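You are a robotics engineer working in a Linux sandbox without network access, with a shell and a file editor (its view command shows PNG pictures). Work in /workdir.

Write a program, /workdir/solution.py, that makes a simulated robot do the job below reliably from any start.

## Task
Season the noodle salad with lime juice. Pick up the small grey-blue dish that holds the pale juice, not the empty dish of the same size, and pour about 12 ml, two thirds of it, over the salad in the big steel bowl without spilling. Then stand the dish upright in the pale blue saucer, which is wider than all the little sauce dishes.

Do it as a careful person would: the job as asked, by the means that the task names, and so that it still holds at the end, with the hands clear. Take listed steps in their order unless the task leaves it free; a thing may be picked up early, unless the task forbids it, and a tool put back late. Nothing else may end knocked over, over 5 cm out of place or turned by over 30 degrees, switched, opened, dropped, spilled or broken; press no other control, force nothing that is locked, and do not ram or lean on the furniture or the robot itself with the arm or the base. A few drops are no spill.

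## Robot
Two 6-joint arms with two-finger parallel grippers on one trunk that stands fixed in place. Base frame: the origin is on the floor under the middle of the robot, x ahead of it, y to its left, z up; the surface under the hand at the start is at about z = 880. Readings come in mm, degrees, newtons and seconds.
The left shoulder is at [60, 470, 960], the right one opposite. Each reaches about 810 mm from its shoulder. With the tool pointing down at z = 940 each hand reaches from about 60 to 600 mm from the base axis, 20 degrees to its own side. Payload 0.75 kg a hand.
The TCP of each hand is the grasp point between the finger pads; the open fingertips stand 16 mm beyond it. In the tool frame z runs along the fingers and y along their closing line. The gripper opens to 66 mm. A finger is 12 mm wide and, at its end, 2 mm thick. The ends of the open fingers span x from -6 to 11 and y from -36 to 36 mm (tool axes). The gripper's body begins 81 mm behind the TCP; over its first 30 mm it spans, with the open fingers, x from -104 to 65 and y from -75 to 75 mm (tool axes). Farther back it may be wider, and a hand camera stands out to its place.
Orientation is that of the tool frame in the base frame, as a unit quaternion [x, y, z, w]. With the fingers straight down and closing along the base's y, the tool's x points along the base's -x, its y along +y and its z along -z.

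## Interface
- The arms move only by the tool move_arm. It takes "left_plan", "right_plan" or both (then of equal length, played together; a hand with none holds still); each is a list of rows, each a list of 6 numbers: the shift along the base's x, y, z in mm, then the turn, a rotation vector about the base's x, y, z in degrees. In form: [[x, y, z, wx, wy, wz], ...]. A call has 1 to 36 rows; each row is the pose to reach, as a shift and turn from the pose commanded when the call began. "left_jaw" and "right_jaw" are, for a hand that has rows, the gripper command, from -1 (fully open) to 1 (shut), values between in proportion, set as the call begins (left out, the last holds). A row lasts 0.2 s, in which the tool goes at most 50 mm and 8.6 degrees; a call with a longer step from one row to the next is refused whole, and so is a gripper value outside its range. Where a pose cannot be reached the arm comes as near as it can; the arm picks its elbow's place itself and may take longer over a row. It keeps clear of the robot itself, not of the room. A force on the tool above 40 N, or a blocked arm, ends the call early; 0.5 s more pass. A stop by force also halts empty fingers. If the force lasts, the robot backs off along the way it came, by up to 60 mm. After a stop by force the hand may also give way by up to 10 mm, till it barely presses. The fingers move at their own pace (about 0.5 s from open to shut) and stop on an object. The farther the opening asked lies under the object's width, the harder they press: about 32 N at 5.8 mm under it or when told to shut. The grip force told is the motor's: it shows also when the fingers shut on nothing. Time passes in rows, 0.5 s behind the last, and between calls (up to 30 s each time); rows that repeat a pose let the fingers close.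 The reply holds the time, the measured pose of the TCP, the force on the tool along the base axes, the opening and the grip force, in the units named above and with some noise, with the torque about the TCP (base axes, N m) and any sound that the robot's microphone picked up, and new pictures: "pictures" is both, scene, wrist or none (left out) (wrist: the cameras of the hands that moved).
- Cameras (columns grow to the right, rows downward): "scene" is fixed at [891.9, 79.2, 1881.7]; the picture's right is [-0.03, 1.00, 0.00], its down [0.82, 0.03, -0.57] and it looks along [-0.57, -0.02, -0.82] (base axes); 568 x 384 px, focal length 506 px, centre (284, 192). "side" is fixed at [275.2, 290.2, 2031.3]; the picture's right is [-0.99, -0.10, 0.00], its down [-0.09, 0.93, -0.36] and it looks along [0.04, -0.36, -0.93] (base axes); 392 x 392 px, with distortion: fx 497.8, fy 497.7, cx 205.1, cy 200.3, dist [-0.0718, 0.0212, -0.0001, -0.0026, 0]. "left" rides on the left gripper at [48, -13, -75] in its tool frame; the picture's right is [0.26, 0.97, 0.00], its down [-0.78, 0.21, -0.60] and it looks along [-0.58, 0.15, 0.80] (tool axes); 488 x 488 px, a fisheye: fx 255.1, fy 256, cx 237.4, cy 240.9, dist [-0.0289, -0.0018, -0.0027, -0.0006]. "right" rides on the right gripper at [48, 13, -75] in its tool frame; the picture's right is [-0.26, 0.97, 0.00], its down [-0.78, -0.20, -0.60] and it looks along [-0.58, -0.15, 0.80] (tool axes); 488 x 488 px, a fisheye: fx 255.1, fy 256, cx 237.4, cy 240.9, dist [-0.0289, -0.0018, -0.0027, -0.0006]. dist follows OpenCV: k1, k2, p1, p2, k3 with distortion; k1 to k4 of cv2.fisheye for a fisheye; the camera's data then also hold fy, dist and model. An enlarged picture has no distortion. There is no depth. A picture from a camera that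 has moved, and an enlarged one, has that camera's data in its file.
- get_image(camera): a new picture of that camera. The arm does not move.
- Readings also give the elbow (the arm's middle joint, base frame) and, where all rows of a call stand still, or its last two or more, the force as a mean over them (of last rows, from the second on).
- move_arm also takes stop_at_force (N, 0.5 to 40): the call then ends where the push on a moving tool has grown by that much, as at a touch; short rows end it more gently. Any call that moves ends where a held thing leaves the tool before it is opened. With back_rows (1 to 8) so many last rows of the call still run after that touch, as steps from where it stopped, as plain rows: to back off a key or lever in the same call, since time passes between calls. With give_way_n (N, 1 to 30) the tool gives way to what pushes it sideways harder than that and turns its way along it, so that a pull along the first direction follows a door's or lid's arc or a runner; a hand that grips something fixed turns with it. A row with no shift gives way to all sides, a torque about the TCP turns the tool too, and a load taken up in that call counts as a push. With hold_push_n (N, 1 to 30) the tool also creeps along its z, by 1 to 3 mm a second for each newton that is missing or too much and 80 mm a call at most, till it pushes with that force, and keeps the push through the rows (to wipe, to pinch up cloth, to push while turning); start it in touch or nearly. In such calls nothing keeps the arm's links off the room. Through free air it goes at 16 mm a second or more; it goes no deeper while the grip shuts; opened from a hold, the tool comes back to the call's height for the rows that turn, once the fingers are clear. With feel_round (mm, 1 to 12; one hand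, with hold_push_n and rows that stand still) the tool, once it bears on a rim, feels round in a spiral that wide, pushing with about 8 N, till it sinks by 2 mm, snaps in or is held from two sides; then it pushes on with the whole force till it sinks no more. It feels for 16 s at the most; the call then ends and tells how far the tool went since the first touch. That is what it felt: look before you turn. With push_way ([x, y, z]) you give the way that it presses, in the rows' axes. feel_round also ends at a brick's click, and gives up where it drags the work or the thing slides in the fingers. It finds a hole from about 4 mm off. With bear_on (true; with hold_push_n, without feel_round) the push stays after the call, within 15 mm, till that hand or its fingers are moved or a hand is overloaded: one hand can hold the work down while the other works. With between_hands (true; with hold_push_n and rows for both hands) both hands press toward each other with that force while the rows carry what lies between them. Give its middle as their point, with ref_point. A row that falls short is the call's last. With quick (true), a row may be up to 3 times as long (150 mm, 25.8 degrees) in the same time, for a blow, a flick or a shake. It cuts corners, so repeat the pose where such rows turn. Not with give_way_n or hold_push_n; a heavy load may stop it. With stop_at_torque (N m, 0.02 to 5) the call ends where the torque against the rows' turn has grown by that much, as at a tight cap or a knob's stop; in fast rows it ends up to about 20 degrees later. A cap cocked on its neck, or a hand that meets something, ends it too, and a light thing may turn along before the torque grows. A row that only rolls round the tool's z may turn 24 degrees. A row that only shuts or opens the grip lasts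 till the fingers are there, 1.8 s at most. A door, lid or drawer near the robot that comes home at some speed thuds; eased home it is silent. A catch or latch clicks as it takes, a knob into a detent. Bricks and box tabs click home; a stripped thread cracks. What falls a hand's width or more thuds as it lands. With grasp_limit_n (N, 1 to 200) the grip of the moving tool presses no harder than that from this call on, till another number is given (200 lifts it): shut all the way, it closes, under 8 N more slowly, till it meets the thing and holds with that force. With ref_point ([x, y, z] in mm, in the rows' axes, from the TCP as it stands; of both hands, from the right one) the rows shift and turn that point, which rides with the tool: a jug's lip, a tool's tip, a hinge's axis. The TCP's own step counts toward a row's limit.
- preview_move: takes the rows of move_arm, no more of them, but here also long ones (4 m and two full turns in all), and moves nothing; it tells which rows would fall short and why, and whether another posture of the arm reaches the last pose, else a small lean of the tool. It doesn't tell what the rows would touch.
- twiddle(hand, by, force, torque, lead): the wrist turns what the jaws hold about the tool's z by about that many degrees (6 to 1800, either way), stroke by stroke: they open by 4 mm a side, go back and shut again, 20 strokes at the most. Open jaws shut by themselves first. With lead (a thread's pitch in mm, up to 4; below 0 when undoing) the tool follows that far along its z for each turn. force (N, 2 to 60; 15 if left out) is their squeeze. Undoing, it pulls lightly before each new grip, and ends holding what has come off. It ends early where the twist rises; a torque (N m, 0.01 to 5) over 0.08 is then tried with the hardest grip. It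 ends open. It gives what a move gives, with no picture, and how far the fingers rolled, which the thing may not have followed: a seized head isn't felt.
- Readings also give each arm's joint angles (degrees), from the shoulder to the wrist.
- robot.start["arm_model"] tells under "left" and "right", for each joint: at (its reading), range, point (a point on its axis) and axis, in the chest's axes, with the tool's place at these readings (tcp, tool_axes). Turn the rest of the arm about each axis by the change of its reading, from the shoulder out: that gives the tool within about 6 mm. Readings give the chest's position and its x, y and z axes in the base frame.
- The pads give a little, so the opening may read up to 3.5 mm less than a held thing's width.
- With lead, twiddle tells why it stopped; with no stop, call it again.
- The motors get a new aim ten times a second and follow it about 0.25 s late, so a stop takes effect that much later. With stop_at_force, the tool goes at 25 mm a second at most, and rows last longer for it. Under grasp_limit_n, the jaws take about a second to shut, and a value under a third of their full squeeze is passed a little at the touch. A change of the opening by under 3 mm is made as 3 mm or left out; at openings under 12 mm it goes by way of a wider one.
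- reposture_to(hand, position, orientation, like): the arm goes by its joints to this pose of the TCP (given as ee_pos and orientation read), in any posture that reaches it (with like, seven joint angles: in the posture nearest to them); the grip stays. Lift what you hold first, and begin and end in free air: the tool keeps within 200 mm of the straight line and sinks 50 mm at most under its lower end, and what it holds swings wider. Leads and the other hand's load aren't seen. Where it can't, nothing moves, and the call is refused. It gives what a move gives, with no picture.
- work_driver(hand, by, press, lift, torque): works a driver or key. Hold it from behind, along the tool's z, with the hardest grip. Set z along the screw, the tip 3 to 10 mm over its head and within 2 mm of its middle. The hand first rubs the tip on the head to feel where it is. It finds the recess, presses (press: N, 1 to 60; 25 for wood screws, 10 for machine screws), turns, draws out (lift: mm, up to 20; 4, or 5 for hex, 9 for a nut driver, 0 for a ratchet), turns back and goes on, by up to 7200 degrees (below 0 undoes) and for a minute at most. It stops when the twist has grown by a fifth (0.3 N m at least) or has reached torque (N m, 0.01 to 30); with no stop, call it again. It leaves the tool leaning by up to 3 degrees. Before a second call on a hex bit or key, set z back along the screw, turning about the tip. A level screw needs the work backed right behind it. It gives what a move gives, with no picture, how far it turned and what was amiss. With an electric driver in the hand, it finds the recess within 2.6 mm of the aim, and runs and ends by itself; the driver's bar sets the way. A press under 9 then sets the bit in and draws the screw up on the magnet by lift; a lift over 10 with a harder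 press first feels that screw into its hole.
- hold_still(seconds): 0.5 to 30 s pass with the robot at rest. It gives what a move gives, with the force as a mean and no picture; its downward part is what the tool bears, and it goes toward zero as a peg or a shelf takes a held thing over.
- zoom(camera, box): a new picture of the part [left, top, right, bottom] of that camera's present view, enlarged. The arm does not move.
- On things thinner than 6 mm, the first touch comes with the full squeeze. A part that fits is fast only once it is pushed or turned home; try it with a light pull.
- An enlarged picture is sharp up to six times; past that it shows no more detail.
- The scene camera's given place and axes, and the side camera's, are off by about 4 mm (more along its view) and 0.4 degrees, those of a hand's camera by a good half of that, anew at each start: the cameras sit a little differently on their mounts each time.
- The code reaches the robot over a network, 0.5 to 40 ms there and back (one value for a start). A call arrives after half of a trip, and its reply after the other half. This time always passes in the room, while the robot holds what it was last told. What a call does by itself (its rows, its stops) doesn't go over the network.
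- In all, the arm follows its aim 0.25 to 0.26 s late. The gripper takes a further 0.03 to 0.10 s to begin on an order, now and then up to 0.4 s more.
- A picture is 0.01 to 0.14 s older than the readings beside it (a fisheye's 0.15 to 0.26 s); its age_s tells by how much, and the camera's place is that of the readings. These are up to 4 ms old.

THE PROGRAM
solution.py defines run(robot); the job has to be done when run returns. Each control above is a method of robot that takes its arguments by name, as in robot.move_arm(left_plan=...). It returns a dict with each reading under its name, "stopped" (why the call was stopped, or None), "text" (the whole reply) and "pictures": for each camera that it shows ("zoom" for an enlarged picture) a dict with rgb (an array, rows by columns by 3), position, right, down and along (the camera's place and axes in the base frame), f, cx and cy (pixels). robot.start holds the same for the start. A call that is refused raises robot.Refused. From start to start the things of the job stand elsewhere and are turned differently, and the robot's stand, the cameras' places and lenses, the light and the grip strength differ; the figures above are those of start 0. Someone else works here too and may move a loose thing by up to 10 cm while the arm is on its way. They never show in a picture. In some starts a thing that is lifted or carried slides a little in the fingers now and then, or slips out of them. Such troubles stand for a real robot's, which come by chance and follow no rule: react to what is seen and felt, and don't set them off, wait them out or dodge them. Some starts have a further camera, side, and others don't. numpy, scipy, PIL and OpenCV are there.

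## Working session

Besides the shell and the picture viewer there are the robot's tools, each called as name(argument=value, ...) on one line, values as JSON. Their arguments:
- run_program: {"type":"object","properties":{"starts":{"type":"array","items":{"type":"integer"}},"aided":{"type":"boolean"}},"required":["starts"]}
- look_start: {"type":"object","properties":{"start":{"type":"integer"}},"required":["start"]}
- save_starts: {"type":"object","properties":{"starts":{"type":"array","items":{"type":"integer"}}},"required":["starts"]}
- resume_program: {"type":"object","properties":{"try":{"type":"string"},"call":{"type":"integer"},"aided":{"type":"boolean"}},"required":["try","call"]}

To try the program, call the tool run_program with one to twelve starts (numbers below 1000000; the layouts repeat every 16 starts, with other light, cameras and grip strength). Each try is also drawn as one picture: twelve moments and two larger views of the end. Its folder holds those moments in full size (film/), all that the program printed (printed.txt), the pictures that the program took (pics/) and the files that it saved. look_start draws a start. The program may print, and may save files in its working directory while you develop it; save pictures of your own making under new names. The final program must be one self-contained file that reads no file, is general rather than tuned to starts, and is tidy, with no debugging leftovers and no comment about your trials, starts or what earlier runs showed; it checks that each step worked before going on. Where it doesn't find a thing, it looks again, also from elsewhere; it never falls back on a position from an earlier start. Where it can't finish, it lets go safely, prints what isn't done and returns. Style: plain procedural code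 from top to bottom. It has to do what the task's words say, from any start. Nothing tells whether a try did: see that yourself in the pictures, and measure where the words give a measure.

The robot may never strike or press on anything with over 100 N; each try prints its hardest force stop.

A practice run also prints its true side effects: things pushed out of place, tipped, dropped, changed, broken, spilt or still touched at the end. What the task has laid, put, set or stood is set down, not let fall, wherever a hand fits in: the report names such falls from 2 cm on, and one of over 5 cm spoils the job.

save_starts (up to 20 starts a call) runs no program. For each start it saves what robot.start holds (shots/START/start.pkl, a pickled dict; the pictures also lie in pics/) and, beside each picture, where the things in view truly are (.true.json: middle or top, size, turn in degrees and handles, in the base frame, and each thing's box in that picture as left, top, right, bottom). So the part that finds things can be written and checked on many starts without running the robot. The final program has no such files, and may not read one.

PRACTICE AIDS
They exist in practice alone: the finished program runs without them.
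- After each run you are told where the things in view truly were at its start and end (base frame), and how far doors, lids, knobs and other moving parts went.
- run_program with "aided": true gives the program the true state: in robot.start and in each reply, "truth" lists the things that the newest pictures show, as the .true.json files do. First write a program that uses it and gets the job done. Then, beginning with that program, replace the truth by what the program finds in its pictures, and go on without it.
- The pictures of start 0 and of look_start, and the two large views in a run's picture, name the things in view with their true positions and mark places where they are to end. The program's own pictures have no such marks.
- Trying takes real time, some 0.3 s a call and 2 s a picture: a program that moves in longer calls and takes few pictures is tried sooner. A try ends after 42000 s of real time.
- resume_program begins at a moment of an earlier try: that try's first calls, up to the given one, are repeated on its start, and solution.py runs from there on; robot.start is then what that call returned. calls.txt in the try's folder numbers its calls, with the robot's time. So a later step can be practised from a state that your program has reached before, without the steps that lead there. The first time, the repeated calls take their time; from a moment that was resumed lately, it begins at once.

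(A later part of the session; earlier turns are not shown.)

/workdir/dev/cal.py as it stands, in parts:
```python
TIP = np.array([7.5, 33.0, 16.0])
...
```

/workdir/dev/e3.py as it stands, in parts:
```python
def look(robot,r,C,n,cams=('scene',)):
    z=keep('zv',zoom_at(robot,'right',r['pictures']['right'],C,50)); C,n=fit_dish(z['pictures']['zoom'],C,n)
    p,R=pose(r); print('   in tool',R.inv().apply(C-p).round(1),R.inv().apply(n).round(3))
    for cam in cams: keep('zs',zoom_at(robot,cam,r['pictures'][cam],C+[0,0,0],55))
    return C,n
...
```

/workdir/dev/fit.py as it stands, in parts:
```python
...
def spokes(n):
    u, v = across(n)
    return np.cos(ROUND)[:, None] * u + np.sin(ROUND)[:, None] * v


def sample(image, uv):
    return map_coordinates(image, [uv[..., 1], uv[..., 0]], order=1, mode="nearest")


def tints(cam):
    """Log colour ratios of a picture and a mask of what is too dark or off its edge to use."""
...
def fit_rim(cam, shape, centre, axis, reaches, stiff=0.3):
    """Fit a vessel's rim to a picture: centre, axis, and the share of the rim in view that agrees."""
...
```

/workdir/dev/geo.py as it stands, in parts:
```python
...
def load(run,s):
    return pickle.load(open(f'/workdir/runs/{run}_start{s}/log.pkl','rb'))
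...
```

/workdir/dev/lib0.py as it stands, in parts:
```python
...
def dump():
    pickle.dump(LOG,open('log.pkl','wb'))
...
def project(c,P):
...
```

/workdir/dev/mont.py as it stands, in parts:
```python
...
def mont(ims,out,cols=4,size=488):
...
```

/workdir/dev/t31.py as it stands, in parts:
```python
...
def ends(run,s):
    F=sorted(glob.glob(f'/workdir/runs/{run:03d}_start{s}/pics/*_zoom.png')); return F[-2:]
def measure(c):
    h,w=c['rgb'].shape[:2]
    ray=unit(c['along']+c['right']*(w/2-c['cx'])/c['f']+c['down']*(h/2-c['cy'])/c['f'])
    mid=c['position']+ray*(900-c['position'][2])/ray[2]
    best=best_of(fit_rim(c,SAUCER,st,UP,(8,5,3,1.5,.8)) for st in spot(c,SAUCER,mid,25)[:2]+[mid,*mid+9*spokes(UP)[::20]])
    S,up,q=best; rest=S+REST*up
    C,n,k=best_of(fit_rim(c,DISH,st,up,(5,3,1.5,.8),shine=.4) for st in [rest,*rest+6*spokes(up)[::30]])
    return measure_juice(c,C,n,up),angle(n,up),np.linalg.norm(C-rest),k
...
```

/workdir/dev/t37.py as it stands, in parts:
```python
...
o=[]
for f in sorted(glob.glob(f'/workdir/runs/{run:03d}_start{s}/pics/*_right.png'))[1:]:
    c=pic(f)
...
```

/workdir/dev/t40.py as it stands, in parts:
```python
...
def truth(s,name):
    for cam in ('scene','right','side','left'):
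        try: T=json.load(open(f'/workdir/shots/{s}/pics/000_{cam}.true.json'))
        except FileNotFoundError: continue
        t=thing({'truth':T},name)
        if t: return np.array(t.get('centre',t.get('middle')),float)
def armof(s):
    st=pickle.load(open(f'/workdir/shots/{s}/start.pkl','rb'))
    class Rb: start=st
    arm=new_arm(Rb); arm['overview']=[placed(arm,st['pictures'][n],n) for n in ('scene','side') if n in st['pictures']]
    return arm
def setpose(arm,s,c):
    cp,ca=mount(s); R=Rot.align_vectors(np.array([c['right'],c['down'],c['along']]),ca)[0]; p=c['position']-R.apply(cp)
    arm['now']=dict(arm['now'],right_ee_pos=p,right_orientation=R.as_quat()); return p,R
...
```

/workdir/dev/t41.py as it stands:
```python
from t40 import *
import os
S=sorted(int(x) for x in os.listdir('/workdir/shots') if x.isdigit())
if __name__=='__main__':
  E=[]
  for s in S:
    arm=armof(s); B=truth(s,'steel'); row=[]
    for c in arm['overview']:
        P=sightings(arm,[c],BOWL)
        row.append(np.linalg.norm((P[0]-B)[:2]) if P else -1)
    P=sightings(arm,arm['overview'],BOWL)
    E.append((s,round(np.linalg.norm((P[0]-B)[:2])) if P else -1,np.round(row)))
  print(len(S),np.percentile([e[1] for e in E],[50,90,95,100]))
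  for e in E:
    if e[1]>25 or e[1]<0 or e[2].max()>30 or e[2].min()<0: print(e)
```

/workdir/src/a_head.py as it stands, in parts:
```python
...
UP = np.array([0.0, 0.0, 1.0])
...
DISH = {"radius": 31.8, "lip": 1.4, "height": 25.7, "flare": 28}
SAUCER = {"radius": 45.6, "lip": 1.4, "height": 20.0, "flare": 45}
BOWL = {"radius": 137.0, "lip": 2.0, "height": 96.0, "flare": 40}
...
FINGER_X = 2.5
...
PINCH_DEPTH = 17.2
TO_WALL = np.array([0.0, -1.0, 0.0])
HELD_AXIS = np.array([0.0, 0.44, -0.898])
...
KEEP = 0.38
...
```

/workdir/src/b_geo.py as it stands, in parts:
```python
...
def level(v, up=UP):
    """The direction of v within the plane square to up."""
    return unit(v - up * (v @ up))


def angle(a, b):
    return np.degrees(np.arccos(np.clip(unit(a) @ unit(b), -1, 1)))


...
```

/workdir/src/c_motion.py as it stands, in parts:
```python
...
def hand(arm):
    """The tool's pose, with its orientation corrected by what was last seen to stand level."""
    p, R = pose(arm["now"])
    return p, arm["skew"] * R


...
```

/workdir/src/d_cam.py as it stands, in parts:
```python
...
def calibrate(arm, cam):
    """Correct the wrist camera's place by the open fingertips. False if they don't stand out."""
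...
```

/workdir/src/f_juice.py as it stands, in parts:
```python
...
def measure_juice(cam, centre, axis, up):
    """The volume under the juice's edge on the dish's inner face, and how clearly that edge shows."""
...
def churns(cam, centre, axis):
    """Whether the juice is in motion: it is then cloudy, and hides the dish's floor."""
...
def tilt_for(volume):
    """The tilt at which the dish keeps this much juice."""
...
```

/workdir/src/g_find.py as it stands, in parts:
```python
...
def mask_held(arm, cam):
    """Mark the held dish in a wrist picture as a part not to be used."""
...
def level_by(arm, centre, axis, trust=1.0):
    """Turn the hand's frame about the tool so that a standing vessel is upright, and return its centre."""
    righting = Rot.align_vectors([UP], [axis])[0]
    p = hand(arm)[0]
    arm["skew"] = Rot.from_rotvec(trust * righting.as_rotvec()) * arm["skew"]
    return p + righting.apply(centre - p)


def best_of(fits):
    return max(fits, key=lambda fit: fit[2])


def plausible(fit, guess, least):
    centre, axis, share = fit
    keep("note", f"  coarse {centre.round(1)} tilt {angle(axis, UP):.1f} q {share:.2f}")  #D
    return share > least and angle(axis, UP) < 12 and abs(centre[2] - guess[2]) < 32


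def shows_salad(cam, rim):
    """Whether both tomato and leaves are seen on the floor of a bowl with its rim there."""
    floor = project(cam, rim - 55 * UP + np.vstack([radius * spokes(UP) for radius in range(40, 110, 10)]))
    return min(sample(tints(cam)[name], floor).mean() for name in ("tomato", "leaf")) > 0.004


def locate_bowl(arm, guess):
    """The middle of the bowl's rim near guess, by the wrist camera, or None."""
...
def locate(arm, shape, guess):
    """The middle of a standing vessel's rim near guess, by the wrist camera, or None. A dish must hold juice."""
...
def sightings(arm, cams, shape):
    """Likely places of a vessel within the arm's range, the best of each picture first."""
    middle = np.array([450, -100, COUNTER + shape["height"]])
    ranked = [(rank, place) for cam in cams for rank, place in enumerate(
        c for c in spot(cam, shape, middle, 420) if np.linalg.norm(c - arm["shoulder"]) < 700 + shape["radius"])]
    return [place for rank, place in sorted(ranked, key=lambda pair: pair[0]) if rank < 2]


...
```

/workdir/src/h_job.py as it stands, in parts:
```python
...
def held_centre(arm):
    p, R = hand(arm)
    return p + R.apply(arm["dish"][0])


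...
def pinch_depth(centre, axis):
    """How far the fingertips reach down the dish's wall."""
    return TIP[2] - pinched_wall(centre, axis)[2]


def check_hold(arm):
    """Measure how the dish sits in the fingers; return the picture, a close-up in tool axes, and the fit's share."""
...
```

```bash
cd /workdir/dev && cat > t43.py <<'E'
from t41 import *
def spot2(cam, shape, middle, span, gain, sigma, mode):
    grain = shape["radius"] / 16
    steps = np.arange(-span - 22 * grain, span + 22 * grain, grain)
    x, y = np.meshgrid(middle[0] + steps, middle[1] + steps, indexing="ij")
    plane = np.dstack([x, y, np.full(x.shape, middle[2])])
    uv = project(cam, plane.reshape(-1, 3)).reshape(*x.shape, 2)
    blue, tomato, leaf, dark = (sample(tints(cam)[name], uv) for name in ("blue", "tomato", "leaf", "dark"))
    plain = np.maximum(dark, tomato) < 0.1
    blue = np.maximum(blue, np.median(blue[plain]))
    score = np.zeros(x.shape)
    for spoke in spokes(UP)[::3, :2]:
        inner, outer = (tuple(-np.round(spoke * r).astype(int)) for r in (14.5, 19))
        usable = np.maximum(np.roll(dark, inner, (0, 1)), np.roll(dark, outer, (0, 1))) < 0.1
        fall = np.roll(blue, inner, (0, 1)) - np.roll(blue, outer, (0, 1))
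        score += np.tanh(fall / 0.1) * usable / 40
    uv = project(cam, plane.reshape(-1, 3)-55*UP).reshape(*x.shape, 2)
    tomato, leaf = (gaussian_filter(sample(tints(cam)[name], uv), sigma/grain) for name in ("tomato", "leaf"))
    score += gain*(np.sqrt(tomato*leaf) if mode==0 else np.minimum(tomato+leaf, 6*np.minimum(leaf,tomato))/2)
    score[np.maximum(np.abs(x - middle[0]), np.abs(y - middle[1])) > span] = 0
    peaks = (score == maximum_filter(score, 25)) & (score > 0.3)
    o=np.argsort(-score[peaks])
    return list(plane[peaks][o]),score[peaks][o]
if __name__=='__main__':
  A={s:armof(s) for s in S}
  for mode in (0,1):
   for gain,sigma in ((2,50),(3,50),(4,60)):
    for k in (0,1):
     E=[]
     for s in S:
        arm=A[s]; B=truth(s,'steel')
        P,q=spot2(arm['overview'][k],BOWL,[450,-100,976],420,gain,sigma,mode)
        E.append([s,*(P[0]-B)[:2],q[0],q[1] if len(q)>1 else 0] if P else [s,999,999,0,0])
     E=np.array(E); d=np.hypot(E[:,1],E[:,2])
     print(mode,gain,sigma,k,'mean',E[:,1:3].mean(0),'d',np.percentile(d,[50,90,100]),'q0',np.percentile(E[:,3],[0,10,50]),'q1',np.percentile(E[:,4],[50,90,100]),'worst',E[np.argsort(-d)[:4],0],np.sort(-d)[:4].round())
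  mont([lab(bgr(A[s]['overview'][0]),str(s)) for s in (186,177,174,184,193,157)],'m.png',3,500)
E
python3 t43.py
```

```text
0 2 50 0 mean [ 8.88 -0.69] d [13.9  22.53 29.63] q0 [0.37 0.57 0.7 ] q1 [0.   0.32 0.42] worst [  6. 160. 149.   5.] [-30. -29. -27. -27.]
0 2 50 1 mean [ 8.51 -5.66] d [15.48 21.42 27.5 ] q0 [0.48 0.57 0.7 ] q1 [0.   0.33 0.38] worst [147.   9.   1. 150.] [-28. -26. -25. -23.]
0 3 50 0 mean [ 8.88 -1.98] d [13.9  22.95 29.63] q0 [0.39 0.72 0.9 ] q1 [0.   0.   0.45] worst [  6. 160. 149.   5.] [-30. -29. -27. -27.]
0 3 50 1 mean [ 8.6 -7.5] d [15.48 21.42 27.5 ] q0 [0.67 0.8  0.91] q1 [0.   0.31 0.38] worst [147.   9.   1.   2.] [-28. -26. -25. -24.]
0 4 60 0 mean [ 9.06 -0.78] d [13.9  22.53 29.63] q0 [0.41 0.78 1.01] q1 [0.   0.   0.54] worst [  6. 160. 149.   5.] [-30. -29. -27. -27.]
0 4 60 1 mean [ 8.42 -5.75] d [15.48 21.42 27.5 ] q0 [0.77 0.91 1.  ] q1 [0.   0.34 0.41] worst [147.   9.   1.   2.] [-28. -26. -25. -24.]
1 2 50 0 mean [ 8.69 -0.23] d [14.03 22.36 29.63] q0 [0.35 0.56 0.82] q1 [0.   0.   0.37] worst [  6. 133.   5. 149.] [-30. -28. -27. -27.]
1 2 50 1 mean [ 9.06 -5.93] d [15.48 21.61 25.82] q0 [0.6  0.7  0.81] q1 [0.   0.25 0.38] worst [  9.   1.   2. 150.] [-26. -25. -24. -23.]
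1 3 50 0 mean [ 8.88 -1.33] d [14.12 22.53 29.63] q0 [0.36 0.71 1.07] q1 [0.   0.   0.38] worst [  6. 130. 133.   5.] [-30. -28. -28. -27.]
1 3 50 1 mean [ 8.79 -6.21] d [14.84 21.35 25.82] q0 [0.86 0.99 1.08] q1 [0.   0.25 0.38] worst [  9.   1.   2. 147.] [-26. -25. -24. -23.]
1 4 60 0 mean [8.6 0.6] d [13.9  21.66 29.63] q0 [0.37 0.78 1.19] q1 [0.   0.   0.37] worst [  6.   5. 149.  11.] [-30. -27. -27. -24.]
1 4 60 1 mean [ 8.42 -1.15] d [14.84 20.75 25.82] q0 [0.99 1.11 1.2 ] q1 [0.   0.34 0.42] worst [  9.   1.  18. 175.] [-26. -25. -23. -23.]
```

View /workdir/dev/m.png

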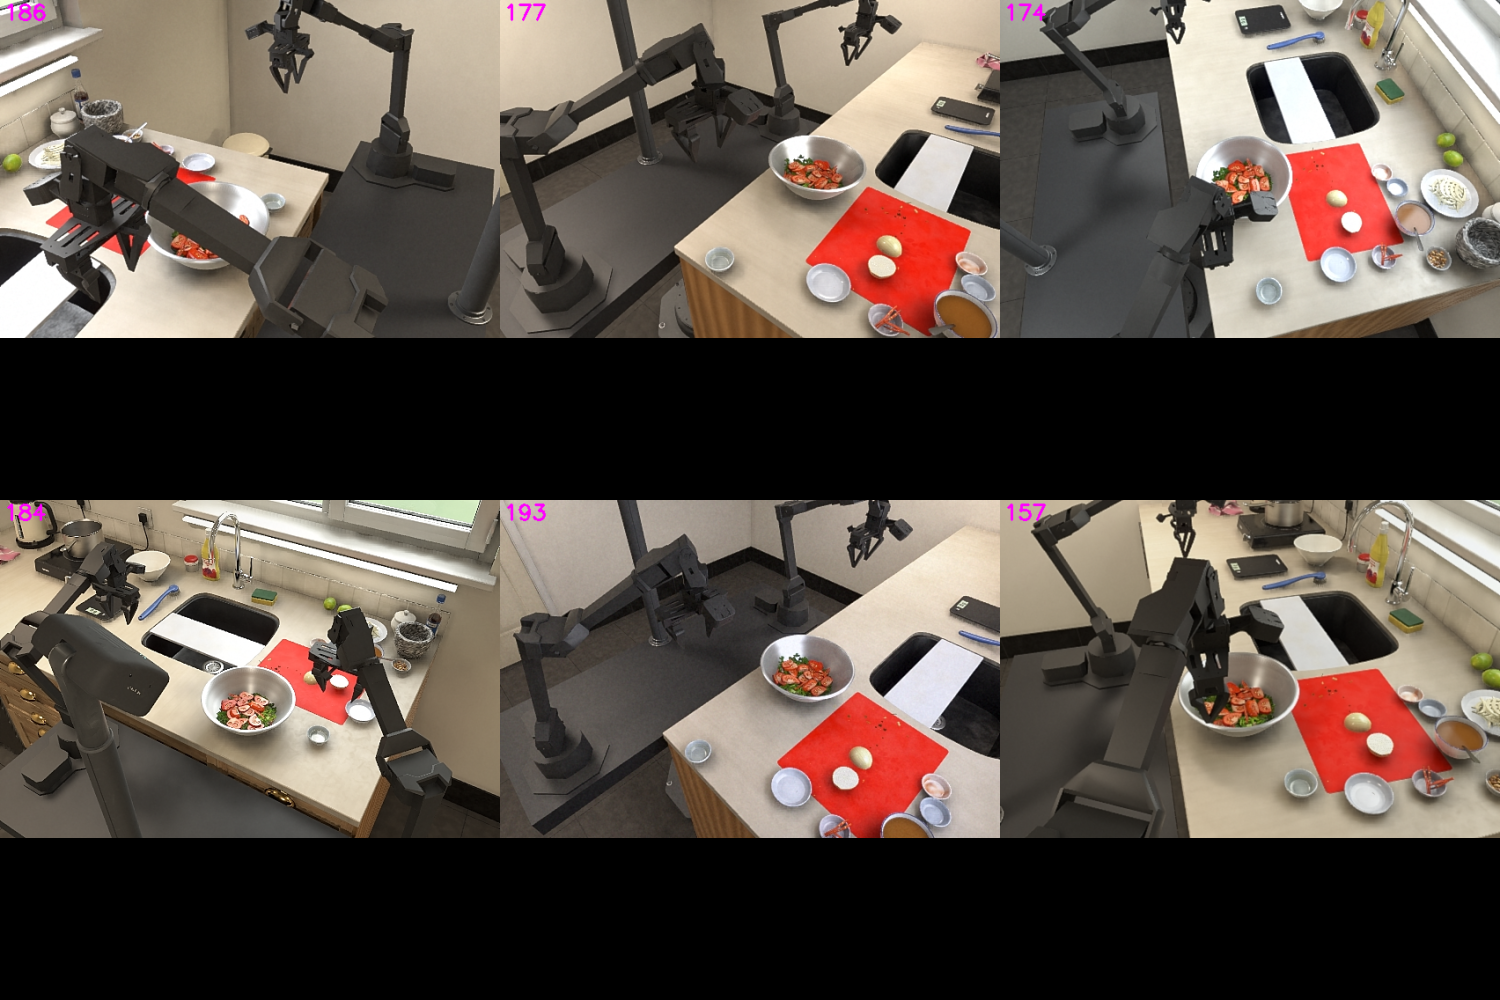

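```bash
cd /workdir/dev && cat > t44.py <<'E'
from t41 import *
s=191; arm=armof(s); D=f'/workdir/runs/035_start{s}/pics/'
class Rb:
    def get_image(self,camera): return {'pictures':{'right':pic(D+self.n+'_right.png')}}
    def zoom(self,camera,box): return {'pictures':{'zoom':pic(D+f'{int(self.n)+1:03d}_zoom.png')}}
rb=arm['robot']=Rb()
def at(n): rb.n=n; setpose(arm,s,pic(D+n+'_right.png'))
dish=np.array([327,-129,905.7])
for n in ('013','017','020'):
    at(n); dish=locate(arm,DISH,dish); print(n,dish,np.degrees(arm['skew'].as_rotvec()),arm['juice'])
wall=np.array([FINGER_X,-1.5,TIP[2]-PINCH_DEPTH]); arm['dish']=wall-31.8*level(TO_WALL,HELD_AXIS),HELD_AXIS; arm['width']=66
for n in ('034','038','041'):
    at(n); q=check_hold(arm)[2]; print(n,'hold',q,arm['dish'],pinch_depth(*arm['dish']))
at('045'); bowl=locate_bowl(arm,np.array([415.3,-83.3,976])); print('bowl',bowl,np.degrees(arm['skew'].as_rotvec()))
def draw(bowl):
    c=look(arm); im=bgr(c)
    for u,v in project(c,bowl+137*spokes(UP)): cv2.circle(im,(int(u),int(v)),1,(0,255,0),-1)
    return lab(im,rb.n)
o=[draw(bowl)]
for n,lift,tilt in (('050',25,0),('053',5,12),('057',0,20),('061',0,25),('064',0,30)):
    at(n); cam,near,q=check_hold(arm)
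    centre,axis,share=fit_rim(mask_held(arm,cam),BOWL,bowl,UP,(10,6,3,2,1.2) if lift else (6,3,2,1.2))
    print(n,centre,round(angle(axis,UP),1),round(share,2),round(np.linalg.norm(centre-bowl),1),'hold',round(q,2),'dish',held_centre(arm))
    if not(share<.3 or angle(axis,UP)>5.5 or np.linalg.norm(centre-bowl)>18):
        t=.5 if tilt else 1; bowl=bowl+t*(level_by(arm,centre,axis,t)-bowl)
    o.append(draw(bowl))
mont(o,'m191.png',3,488)
for name,shape in (('lime',DISH),('pale blue saucer',SAUCER)):
    bad=[]
    for s in S:
        a=armof(s); B=truth(s,name)
        for tag,cams in (('both',a['overview']),('scene',a['overview'][:1])):
            d=[round(np.linalg.norm((p-B)[:2])) for p in sightings(a,cams,shape)]
            if not d or d[0]>40: bad.append((s,tag,d))
    print(name,bad)
E
python3 t44.py
```

```text
013 [ 321.49 -134.6   904.16] [-1.02 -1.25  0.  ] 20.867994393584432
017 [ 325.27 -134.91  904.42] [-1.11 -0.97  0.  ] 20.867116551479754
020 [ 327.22 -134.9   904.89] [-1.16 -1.03  0.  ] 21.084890646892017
034 hold 0.8533333333333334 (array([ 2.14, 27.45, 11.31]), array([-0.02,  0.43, -0.9 ])) 18.25487708972418
038 hold 0.8857142857142857 (array([ 1.8 , 27.42, 11.59]), array([-0.03,  0.44, -0.9 ])) 18.249856544531934
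041 hold 0.873015873015873 (array([ 1.73, 27.4 , 10.74]), array([-0.04,  0.44, -0.9 ])) 19.21962770783322
bowl [514.24 -43.06 960.91] [-7.99  3.7   0.11]
050 [507.48 -58.   971.73] 3.3 0.33 19.6 hold 0.77 dish [432.15 -47.89 998.54]
053 [510.86 -49.34 963.63] 4.2 0.29 7.6 hold 0.92 dish [427.49 -36.79 984.73]
057 [518.54 -41.84 957.53] 6.0 0.28 5.6 hold 0.89 dish [430.98 -40.85 979.3 ]
061 [519.02 -34.56 962.51] 1.0 0.16 9.9 hold 0.87 dish [434.16 -38.9  987.56]
064 [511.15 -33.68 957.29] 3.4 0.15 10.5 hold 0.87 dish [435.19 -42.75 983.78]
lime []Traceback (most recent call last):
  File "/workdir/dev/t44.py", line 33, in <module>
    d=[round(np.linalg.norm((p-B)[:2])) for p in sightings(a,cams,shape)]
                             ~^~
TypeError: unsupported operand type(s) for -: 'float' and 'NoneType'
```

View /workdir/dev/m191.png

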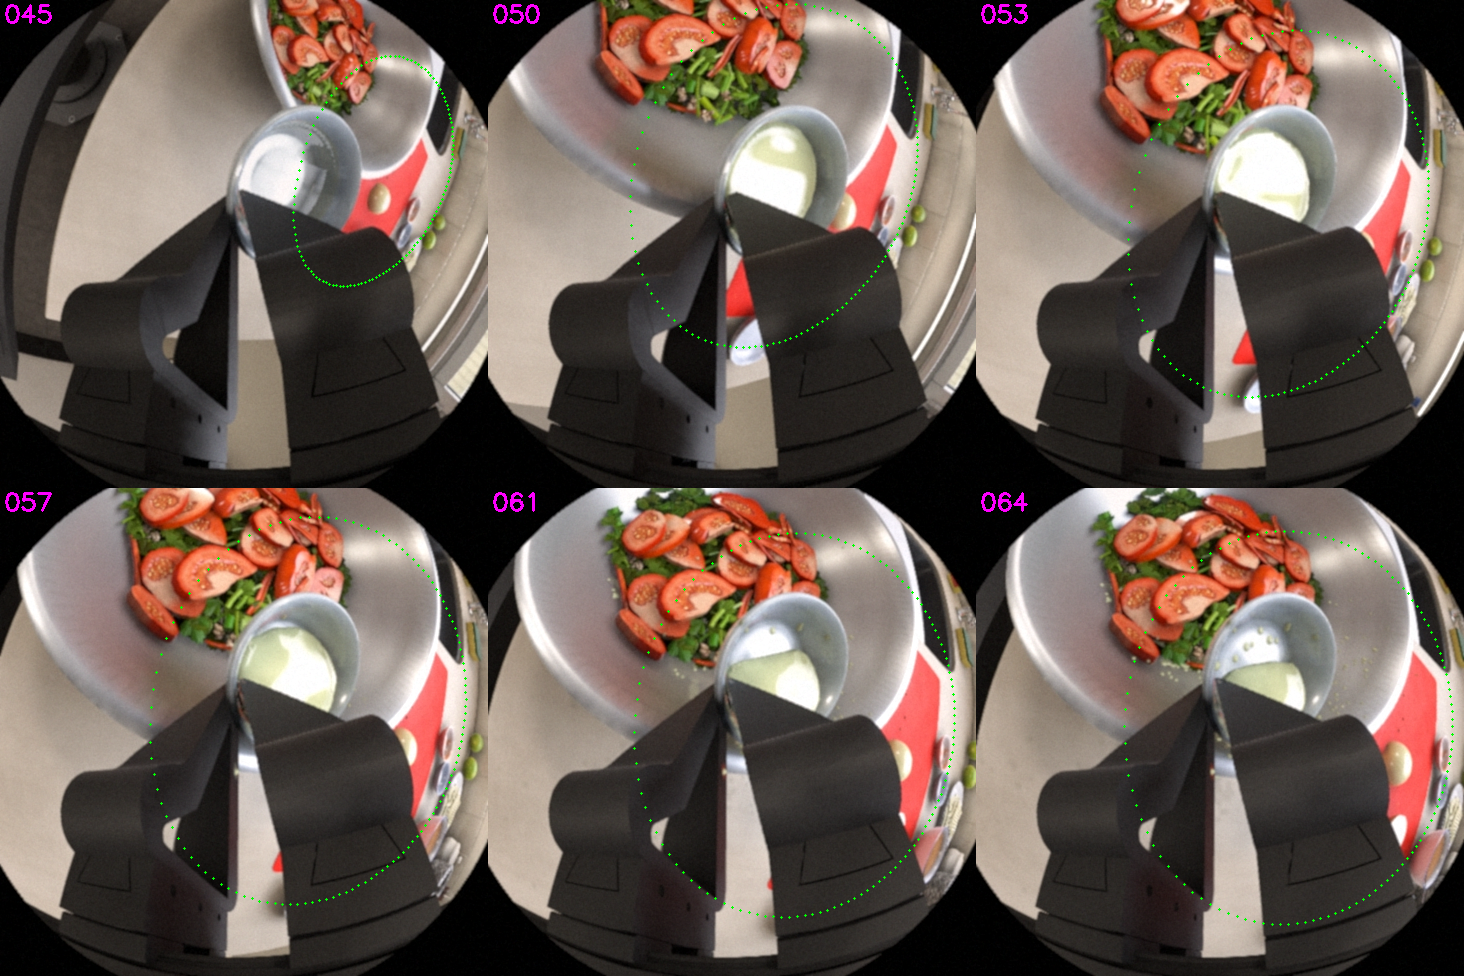

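```bash
cd /workdir/dev && nproc && cat > t45.py <<'E'
from t41 import *
from multiprocessing import Pool
def marks(cam, rim, axis):
    floor = project(cam, rim - 55 * axis + np.vstack([radius * spokes(axis) for radius in range(20, 90, 10)]))
    wall = project(cam, rim + 128 * spokes(axis))
    T=tints(cam); fs=sample(T['dark'],floor)<.1; ws=sample(T['dark'],wall)<.1
    return [sample(T[n],floor)[fs].sum()/max(fs.sum(),1) for n in ('tomato','leaf')]+[fs.mean(),(sample(T['tomato'],wall)+sample(T['leaf'],wall))[ws].sum()/max(ws.sum(),1)]
def replay(run,s):
    arm=armof(s); D=f'/workdir/runs/{run:03d}_start{s}/pics/'
    F=[os.path.basename(f)[:-4] for f in sorted(glob.glob(D+'*.png')) if '000_' not in f]
    class Rb:
        def get_image(self,camera): return {'pictures':{'right':pic(D+F[self.i]+'.png')}}
        def zoom(self,camera,box): return {'pictures':{'zoom':pic(D+F[self.i+1]+'.png')}}
    rb=arm['robot']=Rb()
    def at(i): rb.i=i; setpose(arm,s,pic(D+F[i]+'.png'))
    z=next(i for i,f in enumerate(F) if 'zoom' in f)
    for i in range(z-1):
        at(i)
        if calibrate(arm,look(arm)): break
    B=[i for i in range(z,len(F)-2) if 'right' in F[i] and 'right' in F[i+1] and int(F[i+1][:3])==int(F[i][:3])+1]
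    wall=np.array([FINGER_X,-1.5,TIP[2]-PINCH_DEPTH]); arm['dish']=wall-31.8*level(TO_WALL,HELD_AXIS),HELD_AXIS; arm['width']=66
    return arm,at,F,B,z
def one(a):
    run,s=a; arm,at,F,B,z=replay(run,s); i=B[0]; T=np.r_[truth(s,'steel')[:2],976]
    at(i+1); check_hold(arm); at(i); cam=mask_held(arm,look(arm))
    fit=best_of(fit_rim(cam,BOWL,T+d,UP,(20,14,10,6,3,2)) for d in [0,*15*spokes(UP)[::30]])
    first=[fit[2],angle(fit[1],UP),*marks(cam,*fit[:2])]; bowl=level_by(arm,*fit[:2]); first+=[np.linalg.norm((bowl-T)[:2]),bowl[2]-976]
    at(i+2); cam=mask_held(arm,check_hold(arm)[0]); fit=fit_rim(cam,BOWL,bowl,UP,(10,6,3,2,1.2))
    second=[fit[2],angle(fit[1],UP),*marks(cam,*fit[:2]),np.linalg.norm(fit[0]-bowl)]
    false=[]; rng=np.random.default_rng(s)
    for j in (i,i-2):
        at(j); cam=mask_held(arm,look(arm))
        for k in range(14):
            g=T+np.r_[rng.uniform(-170,170,2),0]; fit=fit_rim(cam,BOWL,g,UP,(20,14,10,6,3,2))
            if np.linalg.norm((fit[0]-T)[:2])>45 and plausible(fit,g,.42) and shows_salad(cam,fit[0]): false.append([s,fit[2],angle(fit[1],UP),*marks(cam,*fit[:2]),np.linalg.norm((fit[0]-T)[:2])])
    return s,z-1,first,second,false
TR=[(r,int(d.split('start')[1])) for r in (23,25,29,33,35) for d in sorted(glob.glob(f'/workdir/runs/{r:03d}_start*'))]
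if __name__=='__main__':
    with Pool(os.cpu_count()) as p: R=p.map(one,TR)
    pickle.dump(R,open('/tmp/t45.pkl','wb'))
    print('calibration looks',[(r[0],r[1]) for r in R if r[1]>1])
    for k in (2,3):
        A=np.array([r[k] for r in R if r[0]!=191]); print('share tilt tomato leaf seen wall ...'); print(np.percentile(A,[0,5,50,95,100],axis=0))
    print([r[2:4] for r in R if r[0]==191])
    print(np.array([f for r in R for f in r[4]]))
E
time OMP_NUM_THREADS=1 python3 t45.py
```

```text
2Traceback (most recent call last):
  File "/workdir/dev/t45.py", line 41, in <module>
    print('calibration looks',[(r[0],r[1]) for r in R if r[1]>1])
                                                         ~^^^
TypeError: 'NoneType' object is not subscriptable

real	1m6.671s
user	1m58.522s
sys	0m1.019s
```

```bash
cd /workdir/dev && for r in 023 025 029 033 035; do echo $r $(ls ../runs/${r}_start*/pics/*.png 2>/dev/null | wc -l); done; df -h /workdir | tail -1; python3 - <<'E'
import pickle,numpy as np
np.set_printoptions(suppress=True,linewidth=200,precision=2)
R=[r for r in pickle.load(open('/tmp/t45.pkl','rb')) if r]; print(len(R),[r[0] for r in R])
print('calibration looks',[(r[0],r[1]) for r in R if r[1]>1])
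for k in (2,3):
    A=np.array([r[k] for r in R if r[0]!=191]); print('share tilt tomato leaf seen wall ...'); print(np.percentile(A,[0,5,50,95,100],axis=0))
print([np.round(x,2) for r in R if r[0]==191 for x in r[2:4]])
print(np.array([f for r in R for f in r[4]]))
E
```

```text
023 0
025 813
029 770
033 790
035 835
/dev/vda        252G  5.7G   76G   7% /
40 [155, 156, 157, 158, 159, 160, 161, 162, 163, 164, 165, 166, 167, 168, 169, 170, 171, 172, 173, 174, 175, 176, 177, 178, 179, 180, 181, 182, 183, 184, 185, 186, 187, 188, 189, 190, 191, 192, 193, 194]
calibration looks [(191, 4)]
share tilt tomato leaf seen wall ...
[[ 0.4   0.94  0.    0.    0.    0.    0.49 -7.71]
 [ 0.56  0.98  0.23  0.01  0.02  0.    1.02 -6.61]
 [ 0.7   2.28  0.54  0.05  0.11  0.    5.67 -2.07]
 [ 0.8   5.64  0.73  0.17  0.35  0.   14.95  2.87]
 [ 0.81  5.93  0.86  0.19  0.45  0.   17.1   4.52]]
share tilt tomato leaf seen wall ...
[[ 0.02  0.11  0.    0.    0.    0.    0.69]
 [ 0.02  0.36  0.36  0.    0.02  0.    1.45]
 [ 0.13  1.41  0.59  0.04  0.1   0.    9.18]
 [ 0.47  4.14  0.72  0.08  0.26  0.   43.54]
 [ 0.58  6.88  0.83  0.18  0.33  0.06 51.57]]
[array([ 0.52,  1.83,  0.66,  0.06,  0.77,  0.  ,  2.98, -0.01]), array([0.47, 0.34, 0.46, 0.16, 0.17, 0.  , 0.42])]
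[[155.     0.53   4.85   0.16   0.03   0.82   0.12  72.42]
 [155.     0.47   3.8    0.36   0.02   0.97   0.04  47.46]
 [155.     0.58   7.95   0.     0.     0.86   0.   193.91]
 [155.     0.49   6.16   0.16   0.03   0.76   0.    79.22]
 [156.     0.53   6.91   0.3    0.02   0.78   0.01  63.04]
 [156.     0.56   6.59   0.22   0.02   0.86   0.02  83.22]
 [157.     0.42   3.91   0.08   0.     0.6    0.14 155.7 ]
 [160.     0.42   3.22   0.32   0.02   0.46   0.06 123.29]
 [167.     0.51   3.45   0.13   0.     0.95   0.02 104.06]
 [167.     0.47   5.01   0.16   0.     0.86   0.02 111.97]
 [167.     0.42   3.77   0.36   0.     0.38   0.13 165.24]
 [167.     0.47   3.5    0.17   0.     0.88   0.15 103.77]
 [168.     0.73   8.69   0.18   0.04   0.84   0.    83.72]
 [168.     0.67   7.34   0.22   0.04   0.89   0.01  84.94]
 [168.     0.64   7.22   0.22   0.02   0.9    0.    86.56]
 [169.     0.44   7.52   0.38   0.01   0.69   0.    68.75]
 [170.     0.49   4.43   0.24   0.     0.24   0.06 150.23]
 [171.     0.53   3.22   0.16   0.02   1.     0.   135.29]
 [171.     0.44   2.91   0.37   0.01   0.98   0.04  63.95]
 [171.     0.44   2.28   0.35   0.02   0.98   0.02  67.4 ]
 [172.     0.51   6.06   0.24   0.02   0.8    0.    90.41]
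 [172.     0.6    7.85   0.26   0.04   0.69   0.    78.96]
 [172.     0.49   7.88   0.37   0.05   0.58   0.06  68.31]
 [172.     0.51   1.8    0.52   0.01   0.87   0.13  58.32]
 [173.     0.56   5.07   0.33   0.04   0.91   0.06  64.7 ]
 [173.     0.47  10.51   0.42   0.     0.57   0.09 127.05]
 [173.     0.56   5.68   0.37   0.05   0.89   0.09  58.16]
 [173.     0.5    4.29   0.56   0.01   0.94   0.11  46.15]
 [173.     0.6    6.86   0.37   0.06   0.84   0.01  55.86]
 [173.     0.64   8.04   0.31   0.05   0.78   0.    62.3 ]
 [179.     0.44  11.1    0.29   0.     0.99   0.    63.42]
 [182.     0.51  11.26   0.41   0.     1.     0.   141.79]
 [186.     0.46   4.     0.39   0.     0.27   0.09 157.57]
 [187.     0.62   7.05   0.     0.     0.01   0.09  56.33]
 [188.     0.53   7.97   0.32   0.03   0.71   0.04  62.76]
 [188.     0.51   1.7    0.28   0.02   0.92   0.05 114.43]
 [188.     0.49   2.8    0.34   0.02   0.87   0.1   85.74]
 [188.     0.57  11.62   0.03   0.     1.     0.    90.08]
 [188.     0.58   7.25   0.17   0.02   0.85   0.    86.85]
 [189.     0.47   0.68   0.54   0.01   0.89   0.14  70.01]
 [189.     0.56   5.4    0.34   0.03   0.89   0.03  73.71]
 [189.     0.56   3.86   0.26   0.01   0.95   0.   133.58]
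 [189.     0.51   8.01   0.31   0.03   0.7    0.    63.4 ]
 [191.     0.42  11.1    0.38   0.     0.98   0.14  76.07]
 [191.     0.42   9.38   0.37   0.     0.97   0.18  91.58]
 [194.     0.42   5.     0.71   0.01   0.89   0.11  62.2 ]]
```

```bash
cd /workdir/dev && sed -i 's/at(i+2); cam=mask_held/at(i+3); cam=mask_held/; s/for r in (23,25,29,33,35)/for r in (25,29,33,35)/; s/for k in range(14)/for k in range(0)/' t45.py && OMP_NUM_THREADS=1 python3 t45.py && python3 - <<'E'
from t45 import *
R=pickle.load(open('/tmp/t45.pkl','rb'))
for r in R:
    if r[2][0]<.6 or r[3][0]<.55 or r[3][-1]>7: print(r[0],np.round(r[2],2),np.round(r[3],2))
o=[]
for run,s in ((35,187),(35,193),(35,189),(33,176)):
    arm,at,F,B,z=replay(run,s); i=B[0]
    o+=[lab(cv2.imread(f'/workdir/runs/{run:03d}_start{s}/pics/{F[j]}.png'),f'{s} {F[j][:3]}') for j in (i-2,i,i+3)]
mont(o,'m.png',6,300)
E
```

```text
calibration looks [(191, 4)]
share tilt tomato leaf seen wall ...
[[ 0.4   0.94  0.    0.    0.    0.    0.49 -7.71]
 [ 0.57  0.99  0.23  0.01  0.03  0.    1.09 -6.81]
 [ 0.7   2.12  0.54  0.05  0.11  0.    5.67 -1.98]
 [ 0.8   5.73  0.73  0.17  0.32  0.   14.8   3.26]
 [ 0.82  5.93  0.86  0.19  0.45  0.   17.1   4.52]]
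share tilt tomato leaf seen wall ...
[[ 0.16  0.04  0.    0.    0.02  0.    0.52]
 [ 0.39  0.13  0.06  0.    0.03  0.    0.9 ]
 [ 0.59  0.45  0.33  0.07  0.06  0.    1.86]
 [ 0.74  1.74  0.58  0.18  0.67  0.   37.58]
 [ 0.77 13.91  0.64  0.23  0.95  0.1  87.6 ]]
[([np.float64(0.5208333333333334), np.float64(1.8265605869652488), np.float64(0.6627510435224865), np.float64(0.0603790283203125), np.float64(0.7726190476190476), np.float64(0.0), np.float64(2.9779146535810224), np.float64(-0.00633202705853364)], [np.float64(0.5111111111111111), np.float64(4.180182664286264), np.float64(0.5902531368093085), np.float64(0.11453672519005031), np.float64(0.475), np.float64(0.0), np.float64(7.870449154169172)])]
[]
154 [ 0.67  4.42  0.58  0.09  0.15  0.   13.26 -1.67] [0.49 0.15 0.46 0.15 0.06 0.   2.22]
155 [ 0.72  1.77  0.41  0.01  0.02  0.    8.89 -5.39] [0.41 0.37 0.49 0.12 0.08 0.   1.95]
158 [ 0.7   1.16  0.59  0.06  0.14  0.    2.4  -1.4 ] [0.51 0.5  0.42 0.13 0.06 0.   1.86]
160 [ 0.67  4.36  0.62  0.08  0.1   0.    4.68 -3.  ] [0.49 0.88 0.61 0.13 0.08 0.   4.15]
161 [0.55 1.94 0.73 0.03 0.45 0.   7.81 1.73] [ 0.16  4.69  0.18  0.    0.9   0.   63.53]
166 [ 0.75  2.55  0.26  0.17  0.06  0.   12.15 -0.84] [0.53 0.2  0.5  0.17 0.07 0.   1.42]
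171 [ 0.66  2.53  0.23  0.19  0.06  0.   10.55 -3.3 ] [0.44 1.66 0.43 0.12 0.07 0.   5.53]
173 [ 0.77  0.96  0.46  0.07  0.09  0.    5.67 -3.36] [0.54 0.3  0.42 0.19 0.07 0.   1.73]
174 [ 0.67  1.61  0.47  0.05  0.09  0.    1.05 -0.21] [0.44 1.54 0.43 0.04 0.06 0.   3.29]
181 [ 0.59  3.68  0.69  0.06  0.19  0.   14.91  4.52] [0.69 1.06 0.08 0.15 0.05 0.   1.37]
187 [ 0.66  3.09  0.39  0.08  0.17  0.    7.89 -4.2 ] [ 0.38  1.39  0.24  0.    0.95  0.   50.99]
190 [0.57 1.96 0.57 0.05 0.1  0.   0.49 1.28] [0.53 0.34 0.1  0.02 0.03 0.   1.77]
191 [ 0.52  1.83  0.66  0.06  0.77  0.    2.98 -0.01] [0.51 4.18 0.59 0.11 0.48 0.   7.87]
192 [ 0.7   4.26  0.55  0.05  0.14  0.    4.23 -3.25] [ 0.35 13.91  0.39  0.01  0.92  0.1  87.6 ]
193 [ 0.4   2.61  0.72  0.03  0.41  0.    8.89 -7.71] [0.42 0.8  0.26 0.   0.06 0.   6.29]
```

View /workdir/dev/m.png

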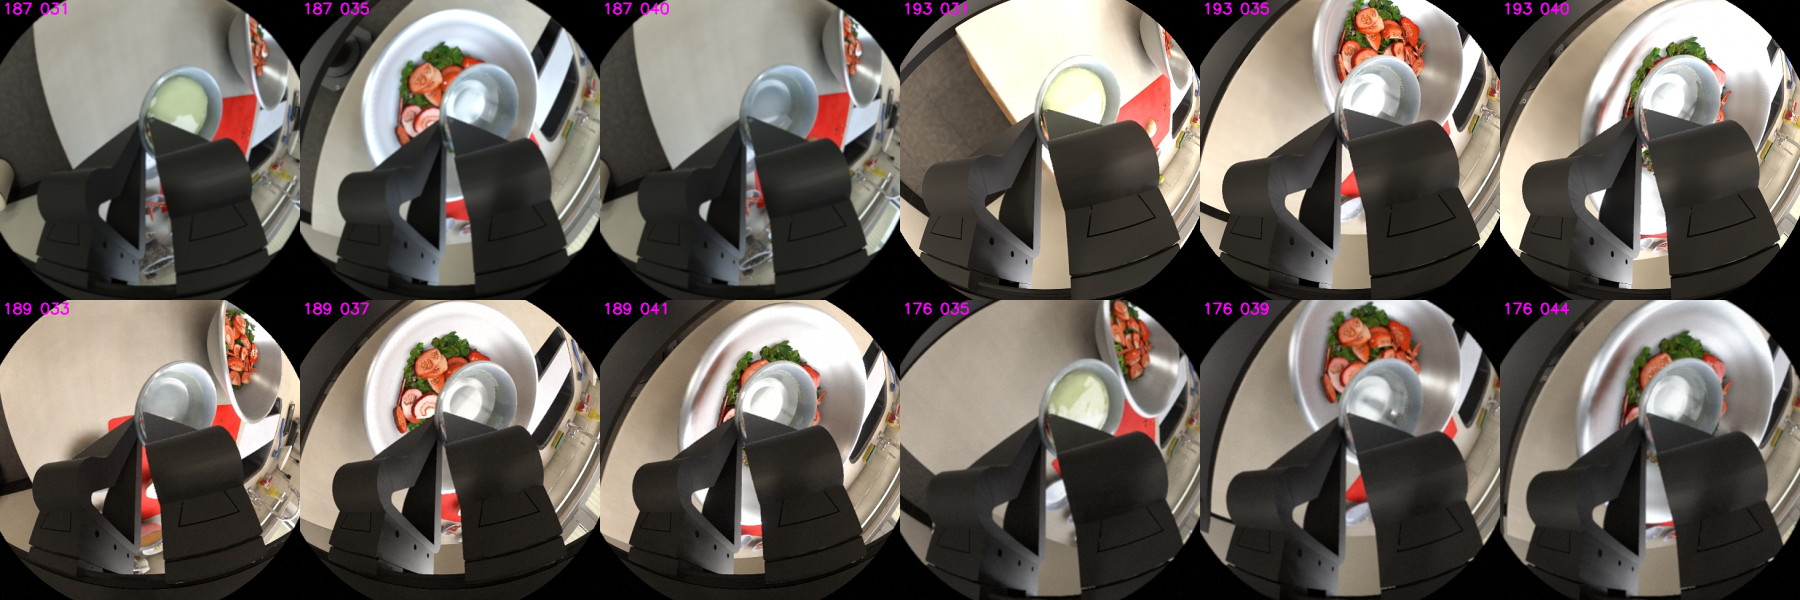

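```bash
cd /workdir/dev && cat > t46.py <<'E'
from t45 import *
def pours(a):
    run,s=a; arm,at,F,B,z=replay(run,s); out=[]
    held=arm['dish']; arm['dish']=None
    dish=np.r_[truth(s,'lime')[:2],905.7]; full=None
    for i in (z-1,z+1,z+3):
        try:
            at(i); d=locate(arm,DISH,dish)
        except Exception: d=None
        if d is not None: dish=d; full=arm['juice']
    full=full or 21.2; arm['dish']=held; T=np.r_[truth(s,'steel')[:2],976]
    for i in B:
        at(i+1); check_hold(arm); at(i); bowl=locate_bowl(arm,T)
        if bowl is None: out.append('nobowl'); continue
        j=i+3; top=0; row=[]; ups=[]
        while j+1<len(F) and 'right' in F[j] and 'zoom' in F[j+1]:
            at(j); cam,near,q=check_hold(arm); j+=2
            if np.linalg.norm((held_centre(arm)-T)[:2])>130: break
            up=hand(arm)[1].inv().apply(UP); tilt=angle(arm['dish'][1],up)
            if held_centre(arm)[2]<bowl[2]+50:
                centre,axis,share=fit_rim(mask_held(arm,cam),BOWL,bowl,UP,(10,6,3,2,1.2) if tilt<15 else (6,3,2,1.2))
                if not(share<.3 or angle(axis,UP)>5.5 or np.linalg.norm(centre-bowl)>18):
                    t=.5 if tilt>6 else 1; bowl=bowl+t*(level_by(arm,centre,axis,t)-bowl)
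                up=hand(arm)[1].inv().apply(UP); tilt=angle(arm['dish'][1],up); v,k=measure_juice(near,*arm['dish'],up)
                if tilt>23: row.append((round(tilt,1),round(v/.6/full,2) if k>.09 else None))
            else:
                ups.append('c' if churns(near,*arm['dish']) else round(measure_juice(near,*arm['dish'],up)[0]/full,2))
        if row: out.append((row,ups,round(pinch_depth(*arm['dish']),1)))
    (v,k),*_=measure(pic(ends(run,s)[1]))
    return s,round(full,1),round(tilt_for(KEEP*full),1),out,round(v/full,2) if k<.06 else 'cloudy'
if __name__=='__main__':
    runs=[int(a) for a in sys.argv[1:]]
    TR=[(r,int(d.split('start')[1])) for r in runs for d in sorted(glob.glob(f'/workdir/runs/{r:03d}_start*'))]
    with Pool(2) as p:
        for r in p.map(pours,[t for t in TR if t[1]!=191]): print(str(r).replace('np.float64','').replace('(','').replace(')',''))
E
time OMP_NUM_THREADS=1 python3 t46.py 33 35
```

```text
175, 20.9, 33.8, [[26.0, 0.96, 29.9, 0.61, 32.6, 0.47, 33.5, 0.4], [0.36, 0.36, 0.37], 18.0], 0.35
176, 20.9, 33.8, [[26.0, 0.87, 30.2, 0.54, 33.4, 0.48], [0.44, 0.43, 0.43], 15.1, [25.8, 0.43, 29.5, 0.38, 32.4, 0.43, 33.8, 0.36, 35.4, 0.3], ['c', 'c', 'c', 'c', 'c', 'c', 'c'], 15.4], 0.0
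177, 21.1, 33.6, [[26.0, 0.89, 29.9, 0.55, 32.6, 0.45], [0.4, 0.41, 0.39], 19.2, [25.4, 0.38, 28.5, 0.4, 32.2, 0.4, 34.1, 0.4], [0.35, 0.34, 0.33], 18.7], 0.34
178, 20.9, 33.8, [[25.4, 0.75, 30.9, 0.53, 33.8, 0.4], [0.38, 0.37, 0.37], 17.8], 0.36
179, 21.3, 33.5, [[25.0, 0.71, 29.4, 0.47, 32.1, 0.39, 34.1, 0.33], [0.32, 0.32, 0.32], 18.7], 0.31
180, 21.3, 33.5, [[24.7, 0.7, 29.2, 0.48, 31.8, 0.37], [0.38, 0.37, 0.38], 18.1], 0.37
181, 20.9, 33.8, [[25.4, 0.63, 29.8, 0.46, 33.4, 0.37], ['c', 0.43, 0.42, 0.42], 18.4], 0.32
182, 21.5, 33.3, [[24.5, 0.86, 28.4, 0.53, 32.0, 0.44], [0.42, 0.42, 0.42], 19.8], 0.39
183, 20.9, 33.8, [[24.1, 0.71, 29.4, 0.44, 31.2, 0.41, 33.8, 0.33], [0.3, 0.3, 0.3], 7.4], 0.33
184, 21.3, 33.5, [[24.8, 0.84, 29.2, 0.59, 31.3, 0.48, 34.0, 0.39], [0.33, 0.32, 0.32], 18.3], 0.34
185, 21.3, 33.5, [[25.3, 0.72, 29.8, 0.44, 34.2, 0.34], [0.36, 0.35, 0.35], 18.2], 0.34
186, 20.9, 33.8, [[26.2, 0.74, 32.0, 0.57, 33.3, 0.39], [0.4, 0.4, 0.4], 18.4], 0.37
187, 21.3, 33.5, [[24.6, 0.74, 30.1, 0.43, 32.7, 0.33], [0.38, 0.38, 0.38], 13.9], 0.33
188, 21.3, 33.5, [[26.4, 0.72, 30.3, 0.6, 33.2, 0.4], [0.37, 0.36, 0.36], 16.9], 0.35
189, 21.3, 33.5, [[24.3, 0.78, 30.9, 0.54, 34.0, 0.42], [0.36, 0.36, 0.35], 5.9], 0.35
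190, 21.3, 33.5, [[25.6, 0.6, 30.6, 0.42, 33.4, 0.3], [0.34, 0.34, 0.32], 18.7], 0.32
192, 21.1, 33.6, [[24.7, 0.77, 29.9, 0.55, 32.1, 0.45], [0.42, 0.41, 0.41], 19.0, [25.7, 0.41, 29.4, 0.41, 32.2, 0.39, 35.1, 0.33], ['c', 0.28, 0.29, 0.29], 4.0], 0.3
193, 21.1, 33.6, ['nobowl'], 0.34
194, 21.1, 33.6, [[25.9, 0.65, 29.9, 0.47, 32.9, 0.39], [0.41, 0.41, 0.41], 17.3], 0.35
195, 21.3, 33.5, [[24.9, 0.83, 29.6, 0.5, 33.2, 0.45], [0.41, 0.4, 0.41], 18.8], 0.38
196, 21.1, 33.6, [[29.6, 0.63, 32.6, 0.51], [0.43, 0.43, 0.44], 19.7, [24.7, 0.43, 27.5, 0.45, 30.6, 0.42, 33.8, 0.49, 35.6, 0.36], [0.3, 0.3, 0.3], 19.9], 'cloudy'
197, 21.5, 33.3, [[26.3, 0.6, 30.1, 0.45, 33.1, 0.35], [0.34, 0.31, 0.31], 18.3], 0.31
198, 21.1, 33.6, [[24.5, 0.99, 28.7, 0.51, 32.0, 0.44, 34.2, 0.37], [0.31, 0.31, 0.31], 20.4], 0.3
real	1m17.320s
user	2m17.537s
sys	0m4.682s
```

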